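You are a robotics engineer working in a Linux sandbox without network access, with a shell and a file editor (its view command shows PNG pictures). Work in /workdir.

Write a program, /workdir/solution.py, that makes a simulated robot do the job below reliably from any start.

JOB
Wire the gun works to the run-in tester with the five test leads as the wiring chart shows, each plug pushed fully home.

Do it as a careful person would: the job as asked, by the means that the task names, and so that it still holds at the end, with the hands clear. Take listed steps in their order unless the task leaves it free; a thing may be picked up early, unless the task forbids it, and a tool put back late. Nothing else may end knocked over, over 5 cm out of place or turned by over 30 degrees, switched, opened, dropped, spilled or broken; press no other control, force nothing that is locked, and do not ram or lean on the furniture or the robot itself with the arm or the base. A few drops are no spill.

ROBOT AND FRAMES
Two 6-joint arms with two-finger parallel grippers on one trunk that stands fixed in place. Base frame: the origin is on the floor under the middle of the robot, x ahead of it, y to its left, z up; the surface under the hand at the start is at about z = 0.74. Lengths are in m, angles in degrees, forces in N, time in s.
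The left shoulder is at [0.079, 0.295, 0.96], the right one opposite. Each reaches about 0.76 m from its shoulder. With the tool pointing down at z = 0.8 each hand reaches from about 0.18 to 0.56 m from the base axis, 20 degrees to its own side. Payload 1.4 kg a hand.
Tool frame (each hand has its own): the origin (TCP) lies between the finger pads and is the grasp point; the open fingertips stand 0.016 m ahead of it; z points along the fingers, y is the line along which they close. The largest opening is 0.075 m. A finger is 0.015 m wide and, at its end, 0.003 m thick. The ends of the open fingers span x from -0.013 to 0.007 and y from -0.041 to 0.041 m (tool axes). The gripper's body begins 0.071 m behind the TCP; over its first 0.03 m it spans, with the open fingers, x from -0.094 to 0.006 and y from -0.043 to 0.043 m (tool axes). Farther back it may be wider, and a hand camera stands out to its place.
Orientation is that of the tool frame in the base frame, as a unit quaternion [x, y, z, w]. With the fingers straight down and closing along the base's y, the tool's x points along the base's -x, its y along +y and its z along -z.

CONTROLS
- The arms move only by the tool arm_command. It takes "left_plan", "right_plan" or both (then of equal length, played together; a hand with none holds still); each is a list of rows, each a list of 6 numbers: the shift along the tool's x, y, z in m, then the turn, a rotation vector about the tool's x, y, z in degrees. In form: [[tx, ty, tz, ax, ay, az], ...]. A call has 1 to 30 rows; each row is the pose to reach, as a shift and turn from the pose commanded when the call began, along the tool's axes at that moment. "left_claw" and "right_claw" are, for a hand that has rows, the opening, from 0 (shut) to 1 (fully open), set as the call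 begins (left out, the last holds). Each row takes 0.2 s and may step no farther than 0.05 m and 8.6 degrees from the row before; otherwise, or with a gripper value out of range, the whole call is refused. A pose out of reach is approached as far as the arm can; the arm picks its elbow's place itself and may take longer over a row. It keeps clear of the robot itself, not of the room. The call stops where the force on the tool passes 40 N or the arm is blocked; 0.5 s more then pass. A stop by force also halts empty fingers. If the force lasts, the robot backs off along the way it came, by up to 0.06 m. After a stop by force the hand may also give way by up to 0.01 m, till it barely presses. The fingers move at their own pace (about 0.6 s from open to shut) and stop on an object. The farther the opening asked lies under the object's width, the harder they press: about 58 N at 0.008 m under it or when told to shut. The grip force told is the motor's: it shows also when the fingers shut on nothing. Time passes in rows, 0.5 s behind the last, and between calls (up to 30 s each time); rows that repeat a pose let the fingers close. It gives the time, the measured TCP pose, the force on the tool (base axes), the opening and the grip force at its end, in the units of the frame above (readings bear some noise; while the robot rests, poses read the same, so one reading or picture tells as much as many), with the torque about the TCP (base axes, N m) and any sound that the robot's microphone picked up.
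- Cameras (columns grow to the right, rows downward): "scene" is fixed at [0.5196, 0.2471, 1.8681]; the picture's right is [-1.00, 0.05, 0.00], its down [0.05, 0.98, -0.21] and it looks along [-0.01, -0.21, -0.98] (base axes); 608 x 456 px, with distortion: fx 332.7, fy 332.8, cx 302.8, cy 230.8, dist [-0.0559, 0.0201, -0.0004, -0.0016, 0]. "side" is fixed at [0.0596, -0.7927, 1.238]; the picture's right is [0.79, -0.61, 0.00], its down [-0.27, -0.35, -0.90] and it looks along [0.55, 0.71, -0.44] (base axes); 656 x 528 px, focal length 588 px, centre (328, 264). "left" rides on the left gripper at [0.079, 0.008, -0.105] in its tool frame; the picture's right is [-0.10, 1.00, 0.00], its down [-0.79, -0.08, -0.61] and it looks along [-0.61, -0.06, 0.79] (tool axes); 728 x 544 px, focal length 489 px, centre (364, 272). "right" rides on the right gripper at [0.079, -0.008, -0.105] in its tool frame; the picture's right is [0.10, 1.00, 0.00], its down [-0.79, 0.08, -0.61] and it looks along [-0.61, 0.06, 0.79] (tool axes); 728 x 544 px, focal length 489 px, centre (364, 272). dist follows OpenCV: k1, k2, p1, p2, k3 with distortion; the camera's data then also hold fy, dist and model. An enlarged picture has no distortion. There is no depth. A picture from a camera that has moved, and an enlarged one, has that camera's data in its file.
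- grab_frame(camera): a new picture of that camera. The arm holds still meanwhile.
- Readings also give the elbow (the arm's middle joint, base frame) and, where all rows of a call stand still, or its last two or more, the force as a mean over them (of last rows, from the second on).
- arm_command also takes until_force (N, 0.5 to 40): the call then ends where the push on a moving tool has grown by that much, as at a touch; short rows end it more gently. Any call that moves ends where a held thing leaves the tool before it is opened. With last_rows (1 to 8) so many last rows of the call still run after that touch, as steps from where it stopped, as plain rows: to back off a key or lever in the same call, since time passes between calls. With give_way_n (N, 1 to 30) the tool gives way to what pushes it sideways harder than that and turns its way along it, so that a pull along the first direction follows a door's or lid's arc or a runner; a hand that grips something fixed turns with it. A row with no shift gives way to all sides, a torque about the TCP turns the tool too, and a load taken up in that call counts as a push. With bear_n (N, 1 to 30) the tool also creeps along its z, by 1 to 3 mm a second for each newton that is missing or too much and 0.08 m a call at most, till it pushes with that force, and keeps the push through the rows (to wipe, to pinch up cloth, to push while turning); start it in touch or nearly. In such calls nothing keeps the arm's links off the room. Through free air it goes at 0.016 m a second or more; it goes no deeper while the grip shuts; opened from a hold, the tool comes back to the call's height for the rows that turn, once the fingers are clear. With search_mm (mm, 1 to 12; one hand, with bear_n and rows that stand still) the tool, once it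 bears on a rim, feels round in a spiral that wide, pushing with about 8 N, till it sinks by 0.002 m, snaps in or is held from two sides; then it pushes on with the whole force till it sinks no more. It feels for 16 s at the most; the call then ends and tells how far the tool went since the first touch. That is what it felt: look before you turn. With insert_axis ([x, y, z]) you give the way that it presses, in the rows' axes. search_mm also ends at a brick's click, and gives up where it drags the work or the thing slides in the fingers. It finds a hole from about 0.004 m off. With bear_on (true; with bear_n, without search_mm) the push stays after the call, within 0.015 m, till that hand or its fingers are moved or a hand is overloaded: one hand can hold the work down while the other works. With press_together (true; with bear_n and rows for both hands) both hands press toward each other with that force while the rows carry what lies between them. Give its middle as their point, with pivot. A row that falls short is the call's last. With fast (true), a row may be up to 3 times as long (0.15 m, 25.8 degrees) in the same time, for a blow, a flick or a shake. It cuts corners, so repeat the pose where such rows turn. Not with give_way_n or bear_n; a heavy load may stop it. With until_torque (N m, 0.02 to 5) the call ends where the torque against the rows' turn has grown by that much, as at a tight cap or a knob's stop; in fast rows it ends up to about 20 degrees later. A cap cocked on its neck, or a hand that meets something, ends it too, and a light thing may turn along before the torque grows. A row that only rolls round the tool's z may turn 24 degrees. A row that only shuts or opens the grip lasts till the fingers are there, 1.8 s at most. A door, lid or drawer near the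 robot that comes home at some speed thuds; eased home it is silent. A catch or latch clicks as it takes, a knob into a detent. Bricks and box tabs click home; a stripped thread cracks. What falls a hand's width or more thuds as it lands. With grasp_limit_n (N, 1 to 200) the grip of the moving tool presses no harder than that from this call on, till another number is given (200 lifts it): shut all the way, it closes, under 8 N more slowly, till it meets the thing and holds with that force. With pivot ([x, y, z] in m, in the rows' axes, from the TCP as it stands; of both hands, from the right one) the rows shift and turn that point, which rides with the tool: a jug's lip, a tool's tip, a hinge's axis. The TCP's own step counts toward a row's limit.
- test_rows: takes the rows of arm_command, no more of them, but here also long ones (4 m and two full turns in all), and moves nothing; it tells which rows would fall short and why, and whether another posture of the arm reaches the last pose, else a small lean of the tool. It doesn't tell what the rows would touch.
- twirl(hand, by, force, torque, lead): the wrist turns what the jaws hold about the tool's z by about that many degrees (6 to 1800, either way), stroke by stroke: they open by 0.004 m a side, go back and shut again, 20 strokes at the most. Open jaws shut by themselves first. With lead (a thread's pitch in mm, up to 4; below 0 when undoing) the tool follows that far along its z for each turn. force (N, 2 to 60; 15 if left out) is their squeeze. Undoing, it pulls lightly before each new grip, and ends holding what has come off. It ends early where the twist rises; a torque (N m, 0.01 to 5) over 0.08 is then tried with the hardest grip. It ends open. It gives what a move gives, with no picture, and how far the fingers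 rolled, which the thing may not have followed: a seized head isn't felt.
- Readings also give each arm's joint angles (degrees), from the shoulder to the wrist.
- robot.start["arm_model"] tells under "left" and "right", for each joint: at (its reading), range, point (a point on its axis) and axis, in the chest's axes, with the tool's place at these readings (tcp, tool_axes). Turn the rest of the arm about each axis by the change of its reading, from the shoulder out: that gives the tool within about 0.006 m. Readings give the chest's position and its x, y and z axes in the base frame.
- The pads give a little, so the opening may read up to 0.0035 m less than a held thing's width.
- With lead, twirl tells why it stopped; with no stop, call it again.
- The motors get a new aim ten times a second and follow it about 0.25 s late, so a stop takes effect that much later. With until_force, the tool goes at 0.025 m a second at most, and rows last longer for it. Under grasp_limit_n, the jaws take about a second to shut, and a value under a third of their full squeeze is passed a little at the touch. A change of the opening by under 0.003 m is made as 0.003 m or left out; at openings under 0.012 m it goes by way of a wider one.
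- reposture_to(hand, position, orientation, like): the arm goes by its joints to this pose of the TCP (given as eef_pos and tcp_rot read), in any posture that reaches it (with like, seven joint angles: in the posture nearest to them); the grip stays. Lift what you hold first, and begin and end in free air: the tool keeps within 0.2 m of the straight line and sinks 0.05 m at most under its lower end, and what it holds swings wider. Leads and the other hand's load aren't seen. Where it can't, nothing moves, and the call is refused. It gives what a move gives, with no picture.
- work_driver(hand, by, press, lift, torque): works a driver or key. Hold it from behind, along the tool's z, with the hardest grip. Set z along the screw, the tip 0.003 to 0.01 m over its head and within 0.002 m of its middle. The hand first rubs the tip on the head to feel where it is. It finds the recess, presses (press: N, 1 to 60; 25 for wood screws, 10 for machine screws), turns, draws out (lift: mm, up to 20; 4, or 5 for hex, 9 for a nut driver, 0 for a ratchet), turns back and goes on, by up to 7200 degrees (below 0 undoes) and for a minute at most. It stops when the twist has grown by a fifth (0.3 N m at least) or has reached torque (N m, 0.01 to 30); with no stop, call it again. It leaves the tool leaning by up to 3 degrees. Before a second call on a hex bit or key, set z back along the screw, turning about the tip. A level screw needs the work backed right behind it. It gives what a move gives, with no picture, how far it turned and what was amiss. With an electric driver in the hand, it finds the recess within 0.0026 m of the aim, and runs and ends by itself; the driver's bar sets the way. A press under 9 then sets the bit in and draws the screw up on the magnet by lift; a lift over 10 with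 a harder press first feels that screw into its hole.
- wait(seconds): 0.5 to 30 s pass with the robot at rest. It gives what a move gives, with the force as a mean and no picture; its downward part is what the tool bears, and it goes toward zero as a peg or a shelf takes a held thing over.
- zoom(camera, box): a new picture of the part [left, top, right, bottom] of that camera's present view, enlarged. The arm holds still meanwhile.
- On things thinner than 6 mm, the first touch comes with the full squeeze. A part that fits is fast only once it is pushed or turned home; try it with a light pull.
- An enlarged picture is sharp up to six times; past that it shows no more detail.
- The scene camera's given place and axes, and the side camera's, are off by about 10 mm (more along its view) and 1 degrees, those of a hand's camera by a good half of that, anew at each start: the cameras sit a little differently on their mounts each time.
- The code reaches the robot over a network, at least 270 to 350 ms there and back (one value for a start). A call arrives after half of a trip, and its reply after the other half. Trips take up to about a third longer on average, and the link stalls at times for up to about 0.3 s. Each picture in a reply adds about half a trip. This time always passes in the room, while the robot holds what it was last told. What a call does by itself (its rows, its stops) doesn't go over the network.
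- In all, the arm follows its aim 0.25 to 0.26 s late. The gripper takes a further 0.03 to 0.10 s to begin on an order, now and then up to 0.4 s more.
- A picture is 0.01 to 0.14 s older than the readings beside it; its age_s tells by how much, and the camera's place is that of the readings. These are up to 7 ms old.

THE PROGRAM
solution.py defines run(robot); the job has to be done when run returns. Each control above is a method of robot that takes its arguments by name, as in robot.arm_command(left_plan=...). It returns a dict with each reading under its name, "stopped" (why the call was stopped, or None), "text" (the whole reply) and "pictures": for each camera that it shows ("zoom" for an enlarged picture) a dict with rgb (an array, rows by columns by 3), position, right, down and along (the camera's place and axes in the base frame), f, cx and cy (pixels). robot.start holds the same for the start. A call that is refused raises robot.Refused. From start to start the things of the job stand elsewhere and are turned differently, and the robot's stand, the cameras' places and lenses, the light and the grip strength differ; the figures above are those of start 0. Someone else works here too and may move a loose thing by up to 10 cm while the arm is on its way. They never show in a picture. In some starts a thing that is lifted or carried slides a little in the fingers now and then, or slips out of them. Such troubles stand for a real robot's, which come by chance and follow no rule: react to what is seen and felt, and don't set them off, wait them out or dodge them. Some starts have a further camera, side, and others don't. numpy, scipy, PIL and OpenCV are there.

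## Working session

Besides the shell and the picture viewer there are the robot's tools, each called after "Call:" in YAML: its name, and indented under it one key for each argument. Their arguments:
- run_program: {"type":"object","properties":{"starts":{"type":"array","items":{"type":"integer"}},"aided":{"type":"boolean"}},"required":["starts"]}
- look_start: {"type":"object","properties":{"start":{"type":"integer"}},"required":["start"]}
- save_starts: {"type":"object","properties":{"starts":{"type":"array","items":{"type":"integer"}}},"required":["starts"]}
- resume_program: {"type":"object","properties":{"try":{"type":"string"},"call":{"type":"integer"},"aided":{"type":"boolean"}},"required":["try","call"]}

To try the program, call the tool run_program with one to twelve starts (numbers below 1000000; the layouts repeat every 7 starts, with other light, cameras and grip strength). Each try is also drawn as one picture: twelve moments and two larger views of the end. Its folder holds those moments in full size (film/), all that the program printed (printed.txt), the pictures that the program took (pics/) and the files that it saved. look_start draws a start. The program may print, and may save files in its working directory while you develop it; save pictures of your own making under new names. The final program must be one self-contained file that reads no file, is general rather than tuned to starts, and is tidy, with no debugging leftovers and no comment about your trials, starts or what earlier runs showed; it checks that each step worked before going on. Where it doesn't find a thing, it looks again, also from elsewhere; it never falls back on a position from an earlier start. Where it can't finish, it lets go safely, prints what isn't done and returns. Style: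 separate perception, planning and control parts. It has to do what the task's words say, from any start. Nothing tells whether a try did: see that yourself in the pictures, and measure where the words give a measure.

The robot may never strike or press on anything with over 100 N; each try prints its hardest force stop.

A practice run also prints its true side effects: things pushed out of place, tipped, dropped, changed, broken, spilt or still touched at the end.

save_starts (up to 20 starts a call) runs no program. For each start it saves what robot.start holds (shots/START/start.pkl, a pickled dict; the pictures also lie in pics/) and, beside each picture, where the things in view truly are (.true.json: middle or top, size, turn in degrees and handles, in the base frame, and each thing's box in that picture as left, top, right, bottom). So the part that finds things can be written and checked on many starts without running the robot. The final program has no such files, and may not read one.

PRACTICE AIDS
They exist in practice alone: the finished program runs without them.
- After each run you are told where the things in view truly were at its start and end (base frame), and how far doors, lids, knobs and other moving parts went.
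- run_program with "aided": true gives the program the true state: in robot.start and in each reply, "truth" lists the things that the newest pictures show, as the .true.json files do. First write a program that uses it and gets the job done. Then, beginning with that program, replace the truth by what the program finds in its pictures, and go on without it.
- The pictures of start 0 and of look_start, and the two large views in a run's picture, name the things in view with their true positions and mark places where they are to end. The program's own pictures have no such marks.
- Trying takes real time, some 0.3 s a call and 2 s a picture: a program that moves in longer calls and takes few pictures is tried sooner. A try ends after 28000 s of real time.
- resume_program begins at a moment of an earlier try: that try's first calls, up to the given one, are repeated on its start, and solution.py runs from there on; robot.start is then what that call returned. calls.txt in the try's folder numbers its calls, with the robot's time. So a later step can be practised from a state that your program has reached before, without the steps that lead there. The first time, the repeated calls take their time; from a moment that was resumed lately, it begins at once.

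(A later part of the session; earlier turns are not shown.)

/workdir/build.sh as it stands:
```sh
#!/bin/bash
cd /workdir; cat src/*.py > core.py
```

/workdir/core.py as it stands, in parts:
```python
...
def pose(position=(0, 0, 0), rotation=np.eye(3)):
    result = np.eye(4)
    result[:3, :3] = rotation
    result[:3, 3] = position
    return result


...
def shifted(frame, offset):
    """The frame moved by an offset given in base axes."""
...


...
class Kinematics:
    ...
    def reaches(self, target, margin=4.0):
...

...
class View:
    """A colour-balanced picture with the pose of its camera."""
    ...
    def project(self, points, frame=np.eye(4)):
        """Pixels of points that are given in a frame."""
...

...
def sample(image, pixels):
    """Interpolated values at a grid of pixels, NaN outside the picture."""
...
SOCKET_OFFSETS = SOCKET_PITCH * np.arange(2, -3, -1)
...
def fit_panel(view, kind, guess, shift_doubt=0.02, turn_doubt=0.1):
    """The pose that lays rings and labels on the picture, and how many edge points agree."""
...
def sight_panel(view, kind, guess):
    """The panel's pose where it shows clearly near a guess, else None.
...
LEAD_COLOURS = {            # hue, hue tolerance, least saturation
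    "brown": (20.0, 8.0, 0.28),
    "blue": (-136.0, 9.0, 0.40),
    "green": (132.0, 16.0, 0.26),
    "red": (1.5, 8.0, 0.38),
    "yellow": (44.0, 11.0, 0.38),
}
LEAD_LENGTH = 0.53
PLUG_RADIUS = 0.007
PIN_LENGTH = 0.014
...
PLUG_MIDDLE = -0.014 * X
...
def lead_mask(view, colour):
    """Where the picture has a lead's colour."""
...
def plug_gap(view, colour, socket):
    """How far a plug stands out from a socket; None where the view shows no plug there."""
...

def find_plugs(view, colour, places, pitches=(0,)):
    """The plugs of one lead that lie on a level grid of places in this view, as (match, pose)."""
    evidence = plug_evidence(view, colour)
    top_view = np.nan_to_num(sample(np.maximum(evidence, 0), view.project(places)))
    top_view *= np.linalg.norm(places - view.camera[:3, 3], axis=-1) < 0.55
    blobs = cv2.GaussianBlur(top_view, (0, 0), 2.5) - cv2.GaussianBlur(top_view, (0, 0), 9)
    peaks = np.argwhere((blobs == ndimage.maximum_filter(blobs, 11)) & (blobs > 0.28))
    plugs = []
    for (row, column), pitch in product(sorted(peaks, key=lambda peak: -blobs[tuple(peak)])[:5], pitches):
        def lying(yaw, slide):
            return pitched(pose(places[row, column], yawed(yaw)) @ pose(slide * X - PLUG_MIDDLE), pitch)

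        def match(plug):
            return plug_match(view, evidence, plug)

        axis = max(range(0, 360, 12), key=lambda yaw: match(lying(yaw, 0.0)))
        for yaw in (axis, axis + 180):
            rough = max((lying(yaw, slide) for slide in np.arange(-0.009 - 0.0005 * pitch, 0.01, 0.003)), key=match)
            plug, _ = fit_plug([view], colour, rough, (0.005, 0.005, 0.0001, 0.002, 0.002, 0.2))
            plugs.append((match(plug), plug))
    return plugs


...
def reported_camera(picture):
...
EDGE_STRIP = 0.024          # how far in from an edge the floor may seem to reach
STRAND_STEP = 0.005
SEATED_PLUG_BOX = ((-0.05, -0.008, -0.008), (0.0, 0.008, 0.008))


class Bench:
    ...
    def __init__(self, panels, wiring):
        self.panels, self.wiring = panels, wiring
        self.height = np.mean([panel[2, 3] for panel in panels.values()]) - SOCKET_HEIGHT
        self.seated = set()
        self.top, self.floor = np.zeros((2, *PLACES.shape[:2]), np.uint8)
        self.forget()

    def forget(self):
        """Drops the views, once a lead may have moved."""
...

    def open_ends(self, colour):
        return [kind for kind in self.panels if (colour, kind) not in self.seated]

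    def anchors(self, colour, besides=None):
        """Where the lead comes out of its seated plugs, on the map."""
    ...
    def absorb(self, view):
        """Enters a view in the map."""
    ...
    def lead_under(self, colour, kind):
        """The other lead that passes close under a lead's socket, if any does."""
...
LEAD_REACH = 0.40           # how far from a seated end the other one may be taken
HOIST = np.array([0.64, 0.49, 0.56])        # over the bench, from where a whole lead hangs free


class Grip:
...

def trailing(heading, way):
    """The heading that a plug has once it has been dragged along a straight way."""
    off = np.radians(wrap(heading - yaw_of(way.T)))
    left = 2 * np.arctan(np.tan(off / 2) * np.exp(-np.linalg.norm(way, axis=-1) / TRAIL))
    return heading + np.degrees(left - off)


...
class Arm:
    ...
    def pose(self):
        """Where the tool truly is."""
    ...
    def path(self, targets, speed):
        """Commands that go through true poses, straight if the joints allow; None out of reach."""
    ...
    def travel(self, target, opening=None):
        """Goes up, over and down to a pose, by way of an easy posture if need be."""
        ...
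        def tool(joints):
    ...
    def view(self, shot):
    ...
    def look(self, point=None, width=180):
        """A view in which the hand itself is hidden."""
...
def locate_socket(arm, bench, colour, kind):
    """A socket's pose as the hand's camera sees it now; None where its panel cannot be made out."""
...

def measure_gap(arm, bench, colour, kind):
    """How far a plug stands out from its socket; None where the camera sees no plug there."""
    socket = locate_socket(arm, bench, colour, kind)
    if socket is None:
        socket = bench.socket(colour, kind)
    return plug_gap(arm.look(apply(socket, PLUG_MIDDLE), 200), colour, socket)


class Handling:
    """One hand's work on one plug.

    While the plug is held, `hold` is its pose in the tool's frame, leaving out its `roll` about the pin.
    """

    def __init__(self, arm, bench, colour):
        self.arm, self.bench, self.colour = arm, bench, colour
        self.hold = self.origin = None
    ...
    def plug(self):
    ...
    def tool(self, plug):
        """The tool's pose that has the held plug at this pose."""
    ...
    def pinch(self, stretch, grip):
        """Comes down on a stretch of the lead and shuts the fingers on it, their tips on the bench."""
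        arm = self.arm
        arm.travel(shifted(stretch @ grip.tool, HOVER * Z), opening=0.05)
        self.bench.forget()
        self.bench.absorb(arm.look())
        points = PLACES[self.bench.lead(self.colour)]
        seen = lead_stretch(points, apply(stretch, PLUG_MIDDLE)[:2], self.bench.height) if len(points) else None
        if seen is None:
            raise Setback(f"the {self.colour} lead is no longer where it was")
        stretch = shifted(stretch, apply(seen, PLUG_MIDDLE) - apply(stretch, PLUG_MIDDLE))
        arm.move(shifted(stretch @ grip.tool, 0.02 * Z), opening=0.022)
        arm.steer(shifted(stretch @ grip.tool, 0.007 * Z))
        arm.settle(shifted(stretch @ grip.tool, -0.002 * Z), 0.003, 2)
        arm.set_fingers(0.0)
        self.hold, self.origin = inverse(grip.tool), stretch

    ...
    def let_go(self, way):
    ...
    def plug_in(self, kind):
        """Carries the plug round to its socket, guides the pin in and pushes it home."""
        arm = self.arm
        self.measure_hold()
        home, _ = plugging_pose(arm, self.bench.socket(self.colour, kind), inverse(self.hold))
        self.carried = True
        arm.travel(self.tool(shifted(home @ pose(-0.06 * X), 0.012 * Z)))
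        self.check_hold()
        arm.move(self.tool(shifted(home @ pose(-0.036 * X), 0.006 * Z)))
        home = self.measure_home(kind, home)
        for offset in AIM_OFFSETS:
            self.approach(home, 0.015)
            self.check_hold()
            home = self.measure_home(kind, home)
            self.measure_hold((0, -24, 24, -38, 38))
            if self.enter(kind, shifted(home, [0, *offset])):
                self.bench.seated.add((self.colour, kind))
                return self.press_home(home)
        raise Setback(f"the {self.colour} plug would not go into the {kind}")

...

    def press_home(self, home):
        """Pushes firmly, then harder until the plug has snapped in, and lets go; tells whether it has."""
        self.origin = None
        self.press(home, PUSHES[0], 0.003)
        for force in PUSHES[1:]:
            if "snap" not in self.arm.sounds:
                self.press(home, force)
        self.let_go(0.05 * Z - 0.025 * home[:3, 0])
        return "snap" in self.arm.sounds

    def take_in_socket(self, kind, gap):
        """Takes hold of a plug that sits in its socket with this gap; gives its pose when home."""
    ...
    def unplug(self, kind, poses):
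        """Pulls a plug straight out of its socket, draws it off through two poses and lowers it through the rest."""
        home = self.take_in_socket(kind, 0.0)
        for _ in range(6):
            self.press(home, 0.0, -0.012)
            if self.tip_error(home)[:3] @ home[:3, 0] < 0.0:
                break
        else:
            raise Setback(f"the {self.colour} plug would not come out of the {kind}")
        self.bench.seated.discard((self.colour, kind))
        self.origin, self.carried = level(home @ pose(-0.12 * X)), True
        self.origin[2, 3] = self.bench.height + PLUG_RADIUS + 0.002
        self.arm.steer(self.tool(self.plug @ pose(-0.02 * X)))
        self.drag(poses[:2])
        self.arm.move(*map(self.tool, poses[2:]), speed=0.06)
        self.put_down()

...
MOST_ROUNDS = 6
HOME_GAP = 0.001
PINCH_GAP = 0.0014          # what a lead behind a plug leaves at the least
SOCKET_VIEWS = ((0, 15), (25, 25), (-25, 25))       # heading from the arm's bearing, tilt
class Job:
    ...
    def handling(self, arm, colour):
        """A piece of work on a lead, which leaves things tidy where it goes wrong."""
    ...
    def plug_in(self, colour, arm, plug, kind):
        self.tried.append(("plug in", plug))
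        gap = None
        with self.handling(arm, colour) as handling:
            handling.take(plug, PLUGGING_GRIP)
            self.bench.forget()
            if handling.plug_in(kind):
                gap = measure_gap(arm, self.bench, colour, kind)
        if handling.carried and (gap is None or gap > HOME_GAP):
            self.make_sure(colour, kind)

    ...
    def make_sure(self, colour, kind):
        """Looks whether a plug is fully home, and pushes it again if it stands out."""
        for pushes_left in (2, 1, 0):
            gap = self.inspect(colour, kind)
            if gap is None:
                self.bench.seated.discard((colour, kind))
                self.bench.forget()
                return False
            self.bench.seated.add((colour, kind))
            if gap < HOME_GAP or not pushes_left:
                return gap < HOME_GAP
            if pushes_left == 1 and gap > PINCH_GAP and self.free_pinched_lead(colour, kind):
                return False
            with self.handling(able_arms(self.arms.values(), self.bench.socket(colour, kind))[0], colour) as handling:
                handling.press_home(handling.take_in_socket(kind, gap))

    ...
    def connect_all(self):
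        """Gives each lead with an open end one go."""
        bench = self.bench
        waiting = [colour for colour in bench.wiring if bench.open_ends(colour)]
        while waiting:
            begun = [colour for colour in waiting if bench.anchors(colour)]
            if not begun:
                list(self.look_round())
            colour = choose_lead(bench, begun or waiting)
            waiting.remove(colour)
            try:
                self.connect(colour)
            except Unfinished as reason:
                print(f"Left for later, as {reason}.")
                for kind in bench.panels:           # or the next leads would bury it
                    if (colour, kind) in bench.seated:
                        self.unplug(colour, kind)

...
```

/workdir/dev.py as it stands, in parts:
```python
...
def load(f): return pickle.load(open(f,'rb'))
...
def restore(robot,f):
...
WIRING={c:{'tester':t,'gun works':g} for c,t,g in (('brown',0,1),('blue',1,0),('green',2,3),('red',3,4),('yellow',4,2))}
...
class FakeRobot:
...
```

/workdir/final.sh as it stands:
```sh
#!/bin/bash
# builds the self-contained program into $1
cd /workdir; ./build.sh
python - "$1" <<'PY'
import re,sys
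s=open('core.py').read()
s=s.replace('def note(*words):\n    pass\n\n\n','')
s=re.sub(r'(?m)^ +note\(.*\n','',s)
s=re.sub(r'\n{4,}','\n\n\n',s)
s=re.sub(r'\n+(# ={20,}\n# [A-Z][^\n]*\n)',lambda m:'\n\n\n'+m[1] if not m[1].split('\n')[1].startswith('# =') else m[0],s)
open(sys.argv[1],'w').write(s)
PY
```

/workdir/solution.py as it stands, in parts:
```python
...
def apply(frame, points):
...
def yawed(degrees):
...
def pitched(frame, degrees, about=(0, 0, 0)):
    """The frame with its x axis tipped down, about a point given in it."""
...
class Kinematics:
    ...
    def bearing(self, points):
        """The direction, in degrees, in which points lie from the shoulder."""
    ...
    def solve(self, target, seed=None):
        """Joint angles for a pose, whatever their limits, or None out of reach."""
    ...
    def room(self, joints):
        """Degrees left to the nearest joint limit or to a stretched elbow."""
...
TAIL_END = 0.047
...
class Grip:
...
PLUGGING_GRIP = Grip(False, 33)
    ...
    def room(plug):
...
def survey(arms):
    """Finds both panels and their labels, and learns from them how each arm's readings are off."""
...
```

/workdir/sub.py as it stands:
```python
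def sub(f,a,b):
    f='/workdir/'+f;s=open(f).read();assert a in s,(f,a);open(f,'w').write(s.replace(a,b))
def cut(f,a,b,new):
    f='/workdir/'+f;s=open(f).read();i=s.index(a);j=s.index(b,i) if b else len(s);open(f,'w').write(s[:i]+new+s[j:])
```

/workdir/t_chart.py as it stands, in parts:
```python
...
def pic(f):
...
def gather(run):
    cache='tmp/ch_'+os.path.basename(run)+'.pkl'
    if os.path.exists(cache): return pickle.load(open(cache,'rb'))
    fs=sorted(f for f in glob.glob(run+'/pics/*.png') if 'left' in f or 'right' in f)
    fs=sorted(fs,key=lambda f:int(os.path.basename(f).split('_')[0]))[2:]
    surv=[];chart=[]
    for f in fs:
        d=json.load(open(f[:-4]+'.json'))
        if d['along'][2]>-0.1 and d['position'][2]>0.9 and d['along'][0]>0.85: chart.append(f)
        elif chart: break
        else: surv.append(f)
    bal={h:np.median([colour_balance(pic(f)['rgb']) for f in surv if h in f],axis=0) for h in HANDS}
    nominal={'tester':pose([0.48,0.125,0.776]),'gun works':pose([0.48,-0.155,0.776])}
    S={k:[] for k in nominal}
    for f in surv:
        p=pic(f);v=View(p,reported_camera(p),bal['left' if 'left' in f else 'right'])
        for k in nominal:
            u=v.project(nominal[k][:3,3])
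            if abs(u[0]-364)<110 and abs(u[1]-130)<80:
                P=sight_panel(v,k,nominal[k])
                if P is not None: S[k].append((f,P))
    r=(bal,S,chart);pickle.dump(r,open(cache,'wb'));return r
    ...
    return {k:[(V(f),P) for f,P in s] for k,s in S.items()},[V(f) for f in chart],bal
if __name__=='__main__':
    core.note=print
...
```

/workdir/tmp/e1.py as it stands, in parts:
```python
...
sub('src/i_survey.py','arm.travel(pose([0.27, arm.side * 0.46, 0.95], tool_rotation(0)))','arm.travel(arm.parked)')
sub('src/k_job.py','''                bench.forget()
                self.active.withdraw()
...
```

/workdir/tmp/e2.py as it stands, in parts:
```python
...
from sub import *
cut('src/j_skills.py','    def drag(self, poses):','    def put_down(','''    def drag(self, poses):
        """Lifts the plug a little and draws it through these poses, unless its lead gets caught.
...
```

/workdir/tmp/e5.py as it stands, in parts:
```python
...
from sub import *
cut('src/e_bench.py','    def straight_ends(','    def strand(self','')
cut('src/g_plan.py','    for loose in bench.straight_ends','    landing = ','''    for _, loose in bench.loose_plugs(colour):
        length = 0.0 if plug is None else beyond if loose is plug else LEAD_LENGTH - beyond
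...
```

View /workdir/tmp/a.png

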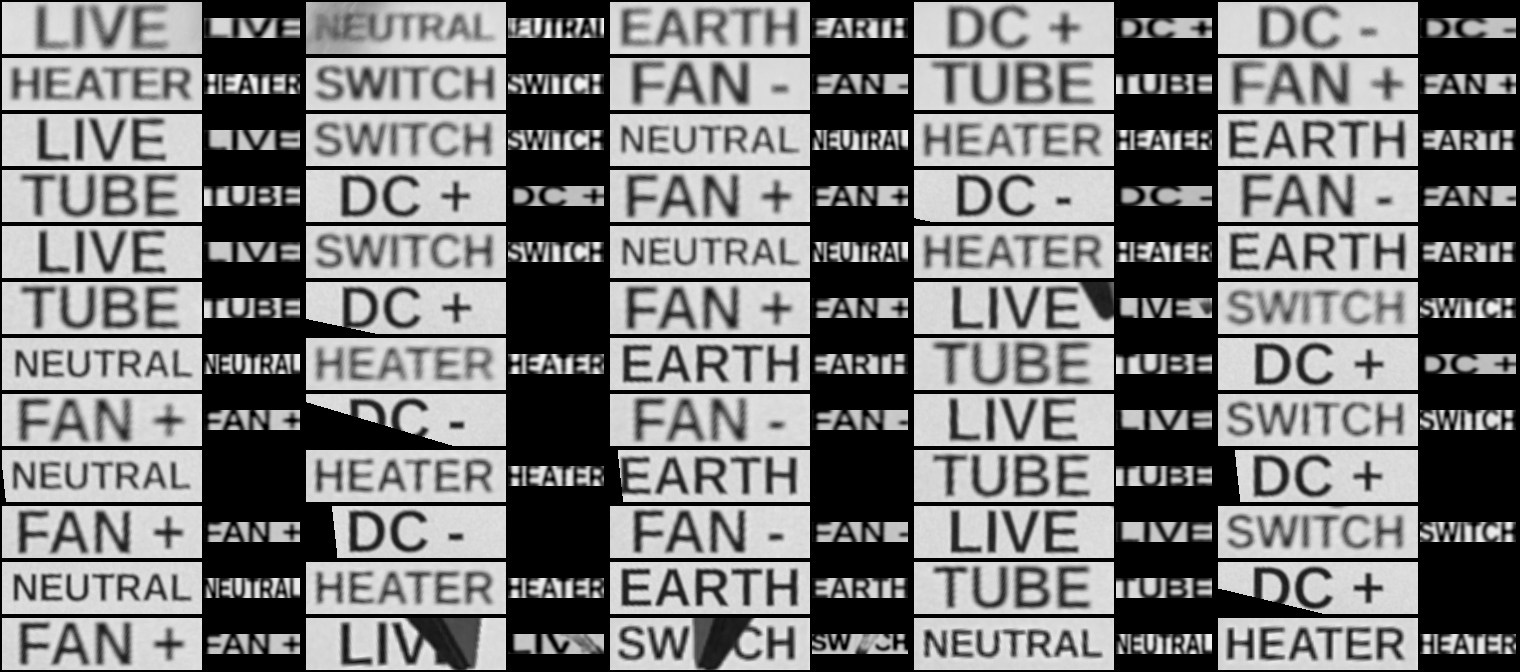

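```bash
cd /workdir && export OMP_NUM_THREADS=1 && cat > t_caught.py <<'EOF'
from t_chart import *
from dev import WIRING
nominal={'tester':pose([0.481,0.125,0.776]),'gun works':pose([0.481,-0.155,0.776])}
def closeups(run):
    cache='tmp/cu_'+os.path.basename(run)+'.pkl'
    if os.path.exists(cache): return pickle.load(open(cache,'rb'))
    bal=gather(run)[0];out=[]
    fs=sorted(glob.glob(run+'/pics/*.json'),key=lambda f:int(os.path.basename(f).split('_')[0]))
    for a,b in zip(fs,fs[1:]):
        if 'zoom' in b and ('left' in a or 'right' in a):
            A,B=json.load(open(a)),json.load(open(b))
            if np.linalg.norm(np.subtract(A['position'],B['position']))>0.002 or not 3.5<B['f']/A['f']<3.8: continue
            h='left' if 'left' in a else 'right';p=pic(a[:-5]+'.png');v=View(p,reported_camera(p),bal[h])
            k=min(nominal,key=lambda k:np.linalg.norm(v.project(nominal[k][:3,3])-[364,150]))
            P=sight_panel(v,k,nominal[k])
            if P is None: continue
            z=pic(b[:-5]+'.png');zv=View(z,reported_camera(z),bal[h])
            S={c:P@pose(SOCKET_OFFSETS[WIRING[c][k]]*Y) for c in WIRING}
            c=min(S,key=lambda c:np.linalg.norm(zv.project(PLUG_MIDDLE,S[c])-[364,272]))
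            if np.linalg.norm(zv.project(PLUG_MIDDLE,S[c])-[364,272])<90: out.append((b[:-5]+'.png',bal[h],k,c,S[c]))
    pickle.dump(out,open(cache,'wb'));return out
if __name__=='__main__':
    for r in sys.argv[1:]: print(r,len(closeups(r)),flush=True)
EOF
time (python3 t_caught.py runs/041_start15[2-9] > tmp/c1.txt &  python3 t_caught.py runs/044_start16[2578] runs/044_start17[02] > tmp/c2.txt; wait); cat tmp/c1.txt tmp/c2.txt
```

```text
runs/041_start152 1
runs/041_start153 0
runs/041_start154 1
runs/041_start155 3
runs/041_start156 1
runs/041_start157 1
runs/041_start158 1
runs/041_start159 1
runs/044_start162 2
runs/044_start165 1
runs/044_start167 1
runs/044_start168 2
runs/044_start170 1
runs/044_start172 1
real	0m37.918s
user	1m4.696s
sys	0m0.707s
```

```bash
cd /workdir && export OMP_NUM_THREADS=1 && rm tmp/cu_* && python3 - <<'EOF'
from sub import *
sub('t_caught.py',"            P=sight_panel(v,k,nominal[k])\n            if P is None: continue\n","""            g=last.get((h,k),nominal[k]);fits=[]
            for y,z in sorted(product(np.arange(-.018,.019,.0045),repeat=2),key=lambda o:np.hypot(*o)):
                fits.append(fit_panel(v,k,g@pose([0,y,z]),0.01,0.05))
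                if fits[-1][1]>150: break
            P,n=max(fits,key=lambda f:f[1])
            if n<90: continue
            last[h,k]=P
""")
sub('t_caught.py',"bal=gather(run)[0];out=[]","bal,S0,_=gather(run);out=[];last={('left' if 'left' in f else 'right',k):P for k in S0 for f,P in S0[k][::-1]}")
EOF
time (python3 t_caught.py runs/041_start15[2-9] > tmp/c1.txt &  python3 t_caught.py runs/044_start16[2578] runs/044_start17[02] > tmp/c2.txt; wait); cat tmp/c1.txt tmp/c2.txt
```

```text
runs/041_start152 20
runs/041_start153 18
runs/041_start154 20
runs/041_start155 82
runs/041_start156 24
runs/041_start157 20
runs/041_start158 22
runs/041_start159 25
runs/044_start162 20
runs/044_start165 28
runs/044_start167 18
runs/044_start168 26
runs/044_start170 25
runs/044_start172 89
real	1m24.289s
user	2m36.277s
sys	0m0.733s
```

```bash
cd /workdir && export OMP_NUM_THREADS=1 && cat > t_caught2.py <<'EOF'
from t_caught import *
def shares(view,socket):
    radius,angle=np.meshgrid(np.linspace(0.009,0.017,17),np.radians(np.arange(0,360,3)))
    pixels=view.project(np.dstack([0*radius-0.002,radius*np.cos(angle),radius*np.sin(angle)]),socket)
    rgb=sample(cv2.GaussianBlur(view.rgb,(0,0),1.5),pixels)
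    tint=rgb/(rgb.sum(2,keepdims=True)+10)
    paint=np.nanmedian(tint,axis=(0,1))
    off=np.linalg.norm(tint-paint,axis=2)>0.07
    return {c:(np.nan_to_num(sample(np.float32(lead_mask(view,c)),pixels))*off).mean() for c in LEAD_COLOURS}
rows=[]
for cache in sorted(glob.glob('tmp/cu_*')):
    for f,bal,k,c,S in pickle.load(open(cache,'rb')):
        z=pic(f);v=View(z,reported_camera(z),bal);s=shares(v,S);own=s.pop(c);o=max(s,key=s.get)
        rows.append((f,k,c,o,s[o],own))
pickle.dump(rows,open('tmp/rows.pkl','wb'))
from collections import defaultdict
D=defaultdict(list)
for f,k,c,o,s,own in rows: D[f.split('/')[1][-3:],k[0],c].append((o,s))
for key,L in D.items():
    m=max(s for _,s in L)
    if m>0.012: print(key,' '.join(f'{o[:2]}{s:.2f}' for o,s in L[:8]))
EOF
python3 t_caught2.py
```

```text
('152', 't', 'blue') br0.00 gr0.23
('152', 't', 'brown') re0.00 bl0.23
('152', 'g', 'red') br0.18 br0.04 br0.05
('152', 't', 'green') br0.00 re0.26
('152', 'g', 'green') br0.03 br0.02
('152', 'g', 'yellow') br0.07 br0.07
('153', 'g', 'red') br0.05 br0.07
('153', 'g', 'green') br0.05 br0.06
('153', 'g', 'yellow') br0.09 br0.09
('154', 'g', 'blue') re0.01 re0.01
('154', 'g', 'red') br0.04 br0.05
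('154', 'g', 'green') br0.10 br0.03
('154', 'g', 'yellow') br0.07 br0.07
('155', 'g', 'red') br0.05 br0.06 br0.06 br0.06 br0.06 br0.06 br0.06
('155', 'g', 'yellow') br0.07 br0.07 br0.07 br0.07 br0.07 br0.07 br0.07
('155', 'g', 'green') br0.05 br0.02 br0.02 br0.02 br0.01 br0.02 br0.03
('155', 'g', 'blue') re0.01 re0.01 re0.01 re0.01 re0.01 re0.01
('156', 'g', 'red') br0.14 br0.08 br0.07
('156', 'g', 'yellow') br0.08 br0.07
('156', 'g', 'green') br0.07 br0.06
('157', 'g', 'green') br0.07 br0.02
('157', 'g', 'red') br0.05 br0.05
('157', 'g', 'yellow') br0.07 br0.08
('158', 'g', 'green') br0.04 br0.03
('158', 'g', 'red') br0.08 br0.06
('158', 'g', 'yellow') br0.10 br0.08
('159', 't', 'red') br0.00 gr0.06
('159', 'g', 'red') br0.07 br0.07
('159', 'g', 'green') br0.04 br0.05
('159', 't', 'yellow') gr0.16
('159', 'g', 'yellow') br0.02 br0.02 br0.02 br0.02 br0.02 br0.02 br0.10 br0.07
('162', 'g', 'red') br0.05 br0.07
('162', 'g', 'yellow') br0.08 br0.08
('162', 'g', 'green') br0.05 br0.06
('165', 'g', 'brown') bl0.00 re0.02
('165', 'g', 'green') br0.08 br0.02
('165', 'g', 'red') br0.06 br0.06
('165', 't', 'red') gr0.10 gr0.12 gr0.09 gr0.10 gr0.10 gr0.10 gr0.09 gr0.10
('165', 'g', 'yellow') br0.08 br0.08
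('167', 'g', 'red') br0.05 br0.06
('167', 'g', 'green') br0.06 br0.04
('167', 'g', 'yellow') br0.09 br0.07
('168', 'g', 'blue') br0.01 re0.01 re0.01 re0.01
('168', 'g', 'red') br0.04 br0.05
('168', 'g', 'green') br0.05 br0.03
('168', 'g', 'yellow') br0.08 br0.07
('170', 'g', 'red') br0.08 br0.07
('170', 'g', 'yellow') br0.09 br0.08
('170', 'g', 'green') br0.02 br0.01 br0.01 br0.03 br0.05
('172', 'g', 'green') br0.06 br0.03 br0.04 br0.04 br0.03 br0.05 br0.05
('172', 'g', 'red') br0.06 br0.07 br0.07 br0.07 br0.06 br0.06 br0.07
('172', 't', 'red') gr0.08 gr0.09 gr0.08 gr0.09 gr0.09 gr0.09 gr0.10 gr0.10
('172', 'g', 'yellow') br0.09 br0.07 br0.09 br0.08 br0.09 br0.08 br0.08
```

```bash
cd /workdir && export OMP_NUM_THREADS=1 && cat > t_caught3.py <<'EOF'
from t_caught import *
ims=[]
for name,kind,col in (('041_start156','gun works','red'),('041_start158','gun works','yellow'),('044_start165','gun works','green'),('044_start167','gun works','brown'),('041_start155','tester','blue'),('044_start162','tester','red')):
    f,bal,k,c,S=[r for r in pickle.load(open(f'tmp/cu_{name}.pkl','rb')) if r[2]==kind and r[3]==col][-1]
    z=pic(f);v=View(z,reported_camera(z),bal);im=np.uint8(np.clip(v.rgb*1.4,0,255))[:,:,::-1].copy()
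    m=lead_mask(v,'brown' if kind!='tester' else 'blue');im2=im.copy();im2[m]=(255,0,255)
    for r in (.009,.017):
        a=np.radians(np.arange(0,360,10));cv2.polylines(im2,[np.int32(v.project(np.c_[0*a-.002,r*np.cos(a),r*np.sin(a)],S))],True,(0,255,255),2)
    ims.append(np.hstack([cv2.resize(i,(400,300)) for i in (im,im2)]))
cv2.imwrite('tmp/a.png',np.vstack([np.hstack(ims[i:i+2]) for i in (0,2,4)]))
EOF
python3 t_caught3.py
```

```text
(no output)
```

View /workdir/tmp/a.png

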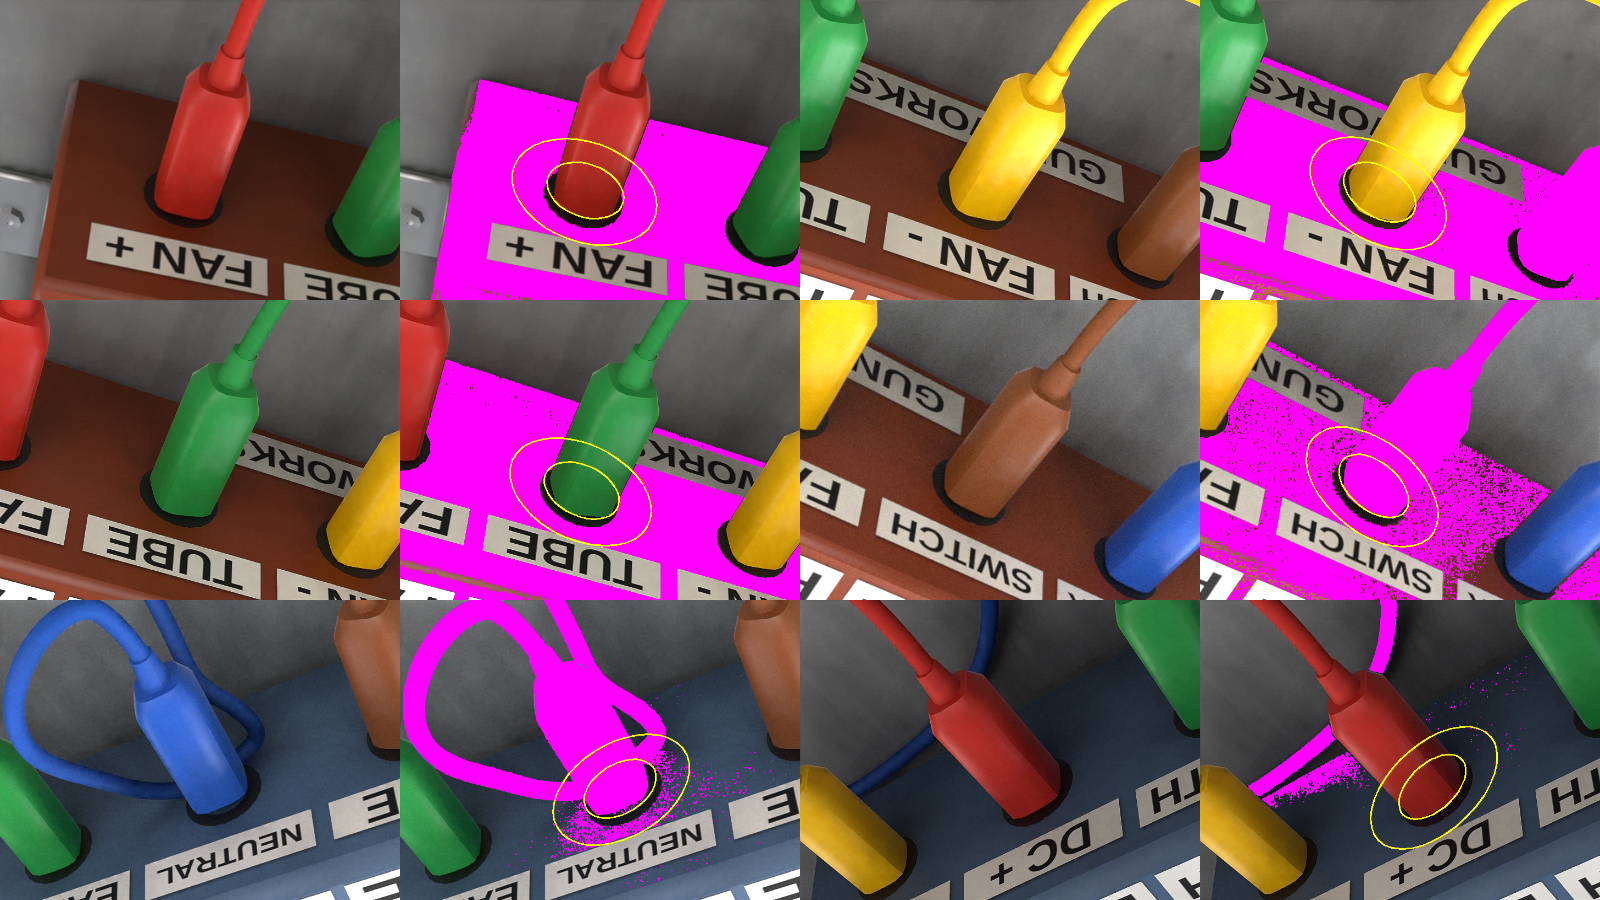

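```bash
cd /workdir && export OMP_NUM_THREADS=1 && cat > t_gap.py <<'EOF'
from t_caught import *
from collections import defaultdict
D=defaultdict(list)
for cache in sys.argv[1:]:
    for f,bal,k,c,S in pickle.load(open(cache,'rb')):
        if '172' in cache and (k,c)!=('tester','red') or '155' in cache and (k,c)!=('tester','blue'): continue
        z=pic(f);v=View(z,reported_camera(z),bal);g=plug_gap(v,c,S)
        D[cache[-3-4:-4],k[0],c].append('-' if g is None else f'{g*1000:.1f}')
last=None
for key,L in D.items():
    print('\n'+key[0] if key[0]!=last else '',f'{key[1]}{key[2][:2]}:'+','.join(L),end='');last=key[0]
EOF
(python3 t_gap.py tmp/cu_041* > tmp/c1.txt &  python3 t_gap.py tmp/cu_044* > tmp/c2.txt; wait); cat tmp/c1.txt tmp/c2.txt; echo; grep -h "> gap" runs/040_start*/log.txt | sed 's/\[/[ /' | awk '{print $7}' | sort -n | awk '{a[NR]=$1}END{print NR,a[1],a[3],a[int(NR*.05)],a[int(NR*.5)],a[int(NR*.95)],a[NR]}'; grep -h "> pressed" runs/040_start*/log.txt | cut -c1-90 | head -8
```

```text
152 tbl:-1.1,- gbl:-0.9,-0.3 gbr:13.7,-0.8,0.0 tbr:-0.5,- tre:-0.8 gre:14.0,-0.6,0.0 tgr:-1.2,- ggr:-0.8,0.0 tye:-0.8 gye:-1.0,-0.3
153 tbl:-1.1,-0.2 gbl:-0.9 gre:-0.8,0.1 tre:0.7,-0.2 tgr:-1.4,-0.1 ggr:-1.0,0.5 gbr:0.2,-0.1 tye:-0.2,-0.1 gye:-1.0,-0.1 tbr:0.5
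154 tbl:-1.5,0.2 gbl:-0.6,-0.0 gbr:0.5,-0.3 tbr:-0.5,0.4 gre:-0.3,-0.2 tre:-0.4,-0.3 tgr:-1.3,-0.1 ggr:-0.9,-0.0 tye:-0.7,-0.1 gye:-0.8,-0.3
155 tbl:-1.3,1.5,2.6,2.8,2.4,2.9,1.9,2.2,2.2,4.0,2.2,2.4,2.0,1.6,1.7,1.6,1.8,1.9,1.3,1.7
156 gbr:11.2,-0.5,-0.5 tbr:14.9,-0.5,0.5 tbl:-0.6,0.2 gbl:-0.2,-0.2 gre:10.0,-0.5,-0.5 tre:14.5,-0.2,-0.1 tye:-0.4,-0.2 gye:-1.2,0.1 tgr:-0.8,-0.2 ggr:-0.6,0.5
157 gbr:-0.3,-0.2 tbr:-0.7,0.2 tbl:-1.1,0.0 gbl:-0.9,-0.2 tgr:-0.4,-0.2 ggr:-0.9,0.6 gre:-0.6,0.1 tre:-0.6,-0.4 tye:-0.8,-0.2 gye:-0.7,-0.3
158 tbl:0.1,0.1 gbl:-0.2,-0.0 gbr:12.8,-1.1,-0.1 tbr:0.3,0.8 tgr:-0.7,0.0 ggr:-0.4,0.7 gre:-1.2,0.1 tre:18.5,-0.6,-0.2 tye:1.0,-0.0 gye:-0.9,-0.3
159 tbl:-0.4,0.2 gbl:-0.5,-0.1 gbr:-1.3,0.0 tbr:-1.0,0.8 tre:-0.7,-0.1 gre:-0.7,-0.5 tgr:0.5,-0.1 ggr:-1.1,-0.4 tye:3.1 gye:-,-,-,-,-,-,-0.9,-0.5
162 tbl:-0.7,0.1 gbl:-1.3,-0.1 gbr:-1.2,-0.1 tbr:-0.6,0.9 gre:-1.0,-0.1 tre:-0.4,0.0 tye:-0.4,-0.0 gye:-1.5,-0.2 tgr:-1.0,-0.4 ggr:-1.3,0.4
165 tbl:-0.8,-0.0 gbl:-0.7 gbr:-1.2,-0.1 tbr:-0.7,1.1 tgr:-0.5,-0.3 ggr:-1.4,-0.0 gre:-1.0,0.1 tre:2.4,2.4,2.4,1.9,1.9,1.9,2.4,2.3,2.1,2.2,1.0 tye:-0.9,-0.5 gye:-1.4,-0.1
167 tbl:-0.5,0.0 gbl:-0.2 gre:-1.1,-0.1 tre:-0.5,-0.2 tgr:-0.2,-0.1 ggr:-1.1,0.2 gbr:-1.1,-0.3 tbr:-0.4,0.4 tye:-0.8 gye:-0.8,-0.4
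168 tbl:-1.0,-0.5 gbl:-,1.0,-0.2,-0.2 gbr:-1.3,-0.1 tbr:-0.4,- gre:-0.8,-0.1 tre:-0.9,-0.3 tgr:-,-,-,1.2,-0.2,-0.2 ggr:-0.8,0.3 tye:-1.0,0.4 gye:-1.3,-0.5
170 gbr:-0.9,-0.1 tbr:-0.5,0.1 tbl:-,-,-,-,0.3 gbl:-1.0 gre:-0.7,0.1 tre:-0.7,-0.2 tye:-1.0,-0.1 gye:-1.0,-0.1 tgr:-1.2,-0.2 ggr:-,-,-,-0.8,0.4
172 tre:2.8,2.4,3.0,2.8,2.5,2.4,2.4,1.0,2.7,2.7,2.8,2.9,2.8,2.7,2.6,2.6,2.7,2.7,2.0,2.0,2.5,2.7,2.7,2.5,2.9,2.9,2.7,2.8
265 -1.7 -1.5 -0.7 0.2 1.3 1.6
    > pressed 8.0  [10.5 -1.5 -0.2 -0.8  0.5 -0.5]
    > pressed 15.0 heard: snap [14.3 -1.7  0.1 -1.1  0.1 -0.5]
    > pressed 8.0  [10.  -1.7 -0.2 -0.6  0.9 -0.3]
    > pressed 15.0 heard: snap [14.1 -2.2 -0.3 -1.1  1.  -0.3]
    > pressed 8.0  [11.5  0.2 -0.6 -0.6  0.3  0.3]
    > pressed 15.0 heard: snap [16.   0.7 -0.5 -0.7  0.2  0. ]
    > pressed 8.0  [11.1  0.2 -0.6 -0.6 -0.5 -0.1]
    > pressed 15.0 heard: snap [15.1  0.3 -0.8 -0.2 -0.1 -0.1]
```

```bash
cd /workdir && export OMP_NUM_THREADS=1 && cat runs/043_start155/solution.py; cat runs/042_start155/solution.py; python3 - <<'EOF'
from dev import *
rec,arms,m=restore(FakeRobot(),'runs/040_start144/survey.state')
for h,ays in (('left',(.213,.125,.037)),('right',(-.067,-.111,-.243))):
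    K=arms[h].kinematics
    for ay in ays:
        print(h,ay)
        for x,z in ((.28,1.0),(.30,1.04),(.32,1.06),(.34,1.08),(.36,1.1)):
            row=[]
            for pitch in (0,-15,-30,-45):
                P=pitched(pose([x,ay,z],yawed(np.clip(K.bearing([x,ay]),-30,30))),pitch)
                row.append(round(K.room(K.solve(P@PLUGGING_GRIP.tool))))
            print('  ',x,z,row,round(np.linalg.norm(apply(P,-TAIL_END*X)-[.434,ay,.776]),3))
print(arms['left'].kinematics.limits)
EOF
```

```text
import sys;sys.path.insert(0,"/workdir")
from dev import *
def run(robot):
    try:
        rec,arms,m=restore(robot,'/workdir/runs/042_start155/survey.state');rec.n=1051;rec.limit=1700
        for a in arms.values():
            a.note(robot.start);a.commanded=a.read
        b=Bench(m['panels'],WIRING);b.seated={(c,k) for c in WIRING for k in b.panels}-{('blue','gun works')}
        job=Job(arms,b);job.active=arms['left']
        log('SURE',job.make_sure('blue','tester'));log('END',job.wire());park(job.active)
    except BaseException: log(traceback.format_exc())
import sys;sys.path.insert(0,"/workdir")
from dev import *
def run(robot): full(robot,0)
left 0.213
   0.28 1.0 [31, 37, 20, 1] 0.266
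   0.3 1.04 [25, 40, 30, 14] 0.284
   0.32 1.06 [23, 39, 36, 22] 0.29
   0.34 1.08 [20, 38, 42, 27] 0.299
   0.36 1.1 [17, 36, 48, 33] 0.31
left 0.125
   0.28 1.0 [36, 40, 24, 9] 0.265
   0.3 1.04 [29, 46, 35, 18] 0.283
   0.32 1.06 [26, 44, 40, 24] 0.289
   0.34 1.08 [22, 42, 46, 29] 0.298
   0.36 1.1 [18, 39, 53, 35] 0.309
left 0.037
   0.28 1.0 [38, 49, 33, 16] 0.265
   0.3 1.04 [30, 50, 42, 25] 0.283
   0.32 1.06 [26, 47, 48, 30] 0.289
   0.34 1.08 [22, 44, 54, 36] 0.298
   0.36 1.1 [17, 41, 60, 41] 0.309
right -0.067
   0.28 1.0 [38, 45, 29, 13] 0.265
   0.3 1.04 [30, 49, 39, 22] 0.283
   0.32 1.06 [27, 47, 44, 27] 0.289
   0.34 1.08 [22, 44, 51, 33] 0.298
   0.36 1.1 [18, 41, 57, 39] 0.309
right -0.111
   0.28 1.0 [37, 41, 25, 9] 0.265
   0.3 1.04 [29, 47, 35, 19] 0.283
   0.32 1.06 [26, 45, 41, 24] 0.289
   0.34 1.08 [23, 43, 47, 30] 0.298
   0.36 1.1 [18, 40, 54, 36] 0.309
right -0.243
   0.28 1.0 [30, 35, 17, -3] 0.267
   0.3 1.04 [25, 39, 27, 11] 0.285
   0.32 1.06 [22, 38, 34, 20] 0.29
   0.34 1.08 [20, 37, 41, 27] 0.299
   0.36 1.1 [17, 36, 47, 33] 0.31
[[-148.  173.]
 [ -88.  118.]
 [   2.  175.]
 [ -88.   88.]
 [   2.  178.]
 [-118.  118.]]
```

```bash
cd /workdir && export OMP_NUM_THREADS=1 && python3 - <<'EOF'
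from sub import *
# perception
sub('src/c_plugs.py','''def find_plugs(view''','''def lead_across(view, socket, colours):
    """The one of these leads that a close view shows lying against the panel round a socket, if any."""
    radius, angle = np.meshgrid(np.linspace(0.009, 0.017, 17), np.radians(np.arange(0, 360, 3)))
    pixels = view.project(np.dstack([0 * radius - 0.002, radius * np.cos(angle), radius * np.sin(angle)]), socket)
    rgb = np.nan_to_num(sample(cv2.GaussianBlur(view.rgb, (0, 0), 1.5), pixels))
    tint = rgb / (rgb.sum(2, keepdims=True) + 10)
    unpainted = np.linalg.norm(tint - np.median(tint, axis=(0, 1)), axis=2) > 0.07
    shares = {colour: (unpainted & (sample(np.float32(lead_mask(view, colour)), pixels) > 0.5)).mean()
              for colour in colours}
    return max(shares, key=shares.get) if max(shares.values()) > 0.04 else None


def find_plugs(view''')
sub('src/c_plugs.py','''LEAD_LENGTH = 0.53
''','''LIKE_PAINT = {"gun works": "brown"}         # the lead that cannot be told from a panel behind it
LEAD_LENGTH = 0.53
''')
sub('src/e_bench.py','''        self.seated = set()
''','''        self.seated, self.snapped = set(), set()
''')
sub('src/e_bench.py','''    def open_ends(self, colour):''','''    def vacate(self, colour, kind):
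        """Notes that a plug is not in its socket."""
        self.seated.discard((colour, kind))
        self.snapped.discard((colour, kind))

    def is_home(self, colour, kind, gap):
        """Whether a plug seen with this gap is home. One that was not heard to snap in has to look closer."""
        return gap < (HOME_GAP if (colour, kind) in self.snapped else HOME_GAP / 2)

    def open_ends(self, colour):''')
sub('src/e_bench.py','''STRAND_STEP = 0.005
''','''STRAND_STEP = 0.005
HOME_GAP = 0.0012
''')
# planning
sub('src/g_plan.py','''HOIST = np.array([0.64, 0.49, 0.56])        # over the bench, from where a whole lead hangs free
''','''HOIST = np.array([0.64, 0.49, 0.56])        # over the bench, from where a whole lead hangs free
SHORT_HOIST = np.array([-0.125, 0.0, 0.33])         # the same for one with a seated end, from there
''')
sub('src/g_plan.py','''def trailing(heading, way):''','''def plan_hoist(bench, arm, colour, plug, kind):
    """Where to lift a plug that has to pass its seated twin, so that the lead cannot wind round that; or None."""
    for anchor in bench.anchors(colour, kind):
        place = np.r_[anchor, bench.height] + SHORT_HOIST
        hoist = pitched(pose(place, yawed(np.clip(arm.kinematics.bearing(place), -30, 30))), -20)
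        passes = (plug[1, 3] - anchor[1]) * (bench.socket(colour, kind)[1, 3] - anchor[1]) < 0
        if passes and arm.kinematics.reaches(hoist @ PLUGGING_GRIP.tool):
            return hoist
    return None


def trailing(heading, way):''')
# skills
cut('src/j_skills.py','def measure_gap(arm','class Handling:','''def zoom_on_socket(arm, bench, colour, kind):
    """An enlarged view of a socket, and the socket's pose as that shows it."""
    socket = locate_socket(arm, bench, colour, kind)
    if socket is None:
        socket = bench.socket(colour, kind)
    return arm.look(apply(socket, PLUG_MIDDLE), 200), socket


def measure_gap(arm, bench, colour, kind):
    """How far a plug stands out from its socket; None where the camera sees no plug there."""
    view, socket = zoom_on_socket(arm, bench, colour, kind)
    return plug_gap(view, colour, socket)


def find_caught_lead(arm, bench, colour, kind):
    """The lead that is caught behind a plug: one seen at its socket or close under it, else its own."""
    others = [other for other in LEAD_COLOURS if other not in (colour, LIKE_PAINT.get(kind))]
    bench.forget()
    bench.absorb(arm.look())
    return (lead_across(*zoom_on_socket(arm, bench, colour, kind), others)
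            or bench.lead_under(colour, kind) or colour)


''')
sub('src/j_skills.py','''        self.carried = True
        arm.travel(self.tool(shifted(home @ pose(-0.06''','''        self.carried = True
        hoist = plan_hoist(self.bench, arm, self.colour, self.plug, kind)
        if hoist is not None:
            arm.travel(self.tool(hoist))
        arm.travel(self.tool(shifted(home @ pose(-0.06''')
sub('src/j_skills.py','return self.press_home(home)','return self.press_home(kind, home)')
sub('src/j_skills.py','def press_home(self, home):','def press_home(self, kind, home):')
sub('src/j_skills.py','''        self.let_go(0.05 * Z - 0.025 * home[:3, 0])
        return "snap" in self.arm.sounds
''','''        if "snap" in self.arm.sounds:
            self.bench.snapped.add((self.colour, kind))
        self.let_go(0.05 * Z - 0.025 * home[:3, 0])
        return (self.colour, kind) in self.bench.snapped
''')
sub('src/j_skills.py','self.bench.seated.discard((self.colour, kind))','self.bench.vacate(self.colour, kind)')
# job
sub('src/k_job.py','HOME_GAP = 0.001\n','')
sub('src/k_job.py','(gap is None or gap > HOME_GAP)','(gap is None or not self.bench.is_home(colour, kind, gap))')
sub('src/k_job.py','self.bench.seated.discard((colour, kind))','self.bench.vacate(colour, kind)')
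sub('src/k_job.py','''            if gap < HOME_GAP or not pushes_left:
                return gap < HOME_GAP
''','''            home = self.bench.is_home(colour, kind, gap)
            if home or not pushes_left:
                return home
''')
sub('src/k_job.py','handling.press_home(handling.take_in_socket(kind, gap))','handling.press_home(kind, handling.take_in_socket(kind, gap))')
sub('src/k_job.py','''        bench.forget()
        bench.absorb(self.active.look())
        caught = bench.lead_under(colour, kind) or colour
''','''        caught = find_caught_lead(self.active, bench, colour, kind)
''')
sub('src/k_job.py','''        """Gives each lead with an open end one go."""
        bench = self.bench
        waiting = [colour for colour in bench.wiring if bench.open_ends(colour)]
        while waiting:
''','''        """Connects the leads with open ends, but for those that have to be left for later."""
        bench, left = self.bench, []
        while waiting := [colour for colour in bench.wiring if bench.open_ends(colour) and colour not in left]:
''')
sub('src/k_job.py','''            waiting.remove(colour)
''','')
sub('src/k_job.py','''                print(f"Left for later, as {reason}.")
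''','''                print(f"Left for later, as {reason}.")
                left.append(colour)
''')
EOF
./build.sh; python3 -m pyflakes core.py 2>/dev/null; python3 - <<'EOF'
from t_caught import *
from collections import Counter
C=Counter()
for cache in sorted(glob.glob('tmp/cu_*')):
    for f,bal,k,c,S in pickle.load(open(cache,'rb')):
        z=pic(f);v=View(z,reported_camera(z),bal)
        o=lead_across(v,S,[o for o in LEAD_COLOURS if o not in (c,LIKE_PAINT.get(k))])
        C[(cache[-7:-4],k,c,o) if o else None]+=1
print(C)
EOF
grep -c "" runs/044_start165/calls.txt; grep -n "zoom" runs/044_start165/calls.txt | sed -n '60,100p' | tr '\n' ' '; grep -h "> pressed" runs/040_start*/log.txt | grep -c snap;  grep -h "> pressed" runs/040_start*/log.txt | grep -v snap | awk '{print $3}' | sort | uniq -c
```

```text
Counter({None: 392, ('172', 'tester', 'red', 'green'): 28, ('165', 'tester', 'red', 'green'): 11, ('152', 'tester', 'brown', 'blue'): 1, ('152', 'tester', 'blue', 'green'): 1, ('152', 'tester', 'green', 'red'): 1, ('159', 'tester', 'yellow', 'green'): 1, ('159', 'tester', 'red', 'green'): 1, ('165', 'gun works', 'yellow', 'red'): 1})
1203
719:719 1368.3 s zoom 722:722 1371.8 s zoom 724:724 1373.8 s zoom 730:730 1382.9 s zoom 735:735 1391.8 s zoom 746:746 1424.6 s zoom 760:760 1461.3 s zoom 812:812 1551.4 s zoom 815:815 1554.9 s zoom 817:817 1556.9 s zoom 823:823 1565.9 s zoom 828:828 1574.9 s zoom 838:838 1604.2 s zoom 854:854 1643.8 s zoom 908:908 1741.1 s zoom 911:911 1744.7 s zoom 913:913 1746.7 s zoom 919:919 1755.9 s zoom 924:924 1764.8 s zoom 935:935 1797.4 s zoom 949:949 1834.0 s zoom 964:964 1872.2 s zoom 990:990 1939.3 s zoom 1015:1015 1994.5 s zoom 1041:1041 2053.2 s zoom 1056:1056 2089.3 s zoom 1061:1061 2095.7 s zoom 1064:1064 2099.2 s zoom 1070:1070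 2109.8 s zoom 1079:1079 2127.1 s zoom 1127:1127 2207.3 s zoom 1130:1130 2210.8 s zoom 1132:1132 2212.8 s zoom 1138:1138 2222.1 s zoom 1143:1143 2231.1 s zoom 1149:1149 2240.6 s zoom 1153:1153 2249.7 s zoom 1156:1156 2252.3 s zoom 1159:1159 2255.0 s zoom 1162:1162 2257.6 s zoom 1165:1165 2260.2 s zoom 128
      2 0.0
      6 15.0
      4 18.0
      3 21.0
      3 25.0
    114 8.0
```

```bash
cd /workdir && python3 - <<'EOF'
import glob,os
z=sorted(int(os.path.basename(f).split('_')[0]) for f in glob.glob('runs/044_start165/pics/*_zoom.png'))
c=[l.strip() for l in open('runs/044_start165/calls.txt') if 'zoom' in l]
print(len(z),len(c))
for p in (548,562,578,601,708,723): print(p,c[z.index(p)])
EOF
./final.sh tmp/solution_next.py && python3 -m py_compile tmp/solution_next.py && awk 'length>120' tmp/solution_next.py | wc -l; cp runs/042_start155/solution.py solution.py
```

```text
106 106
548 496 943.8 s zoom
562 510 966.1 s zoom
578 525 997.8 s zoom
601 547 1032.4 s zoom
708 651 1233.7 s zoom
723 665 1270.2 s zoom
0
```

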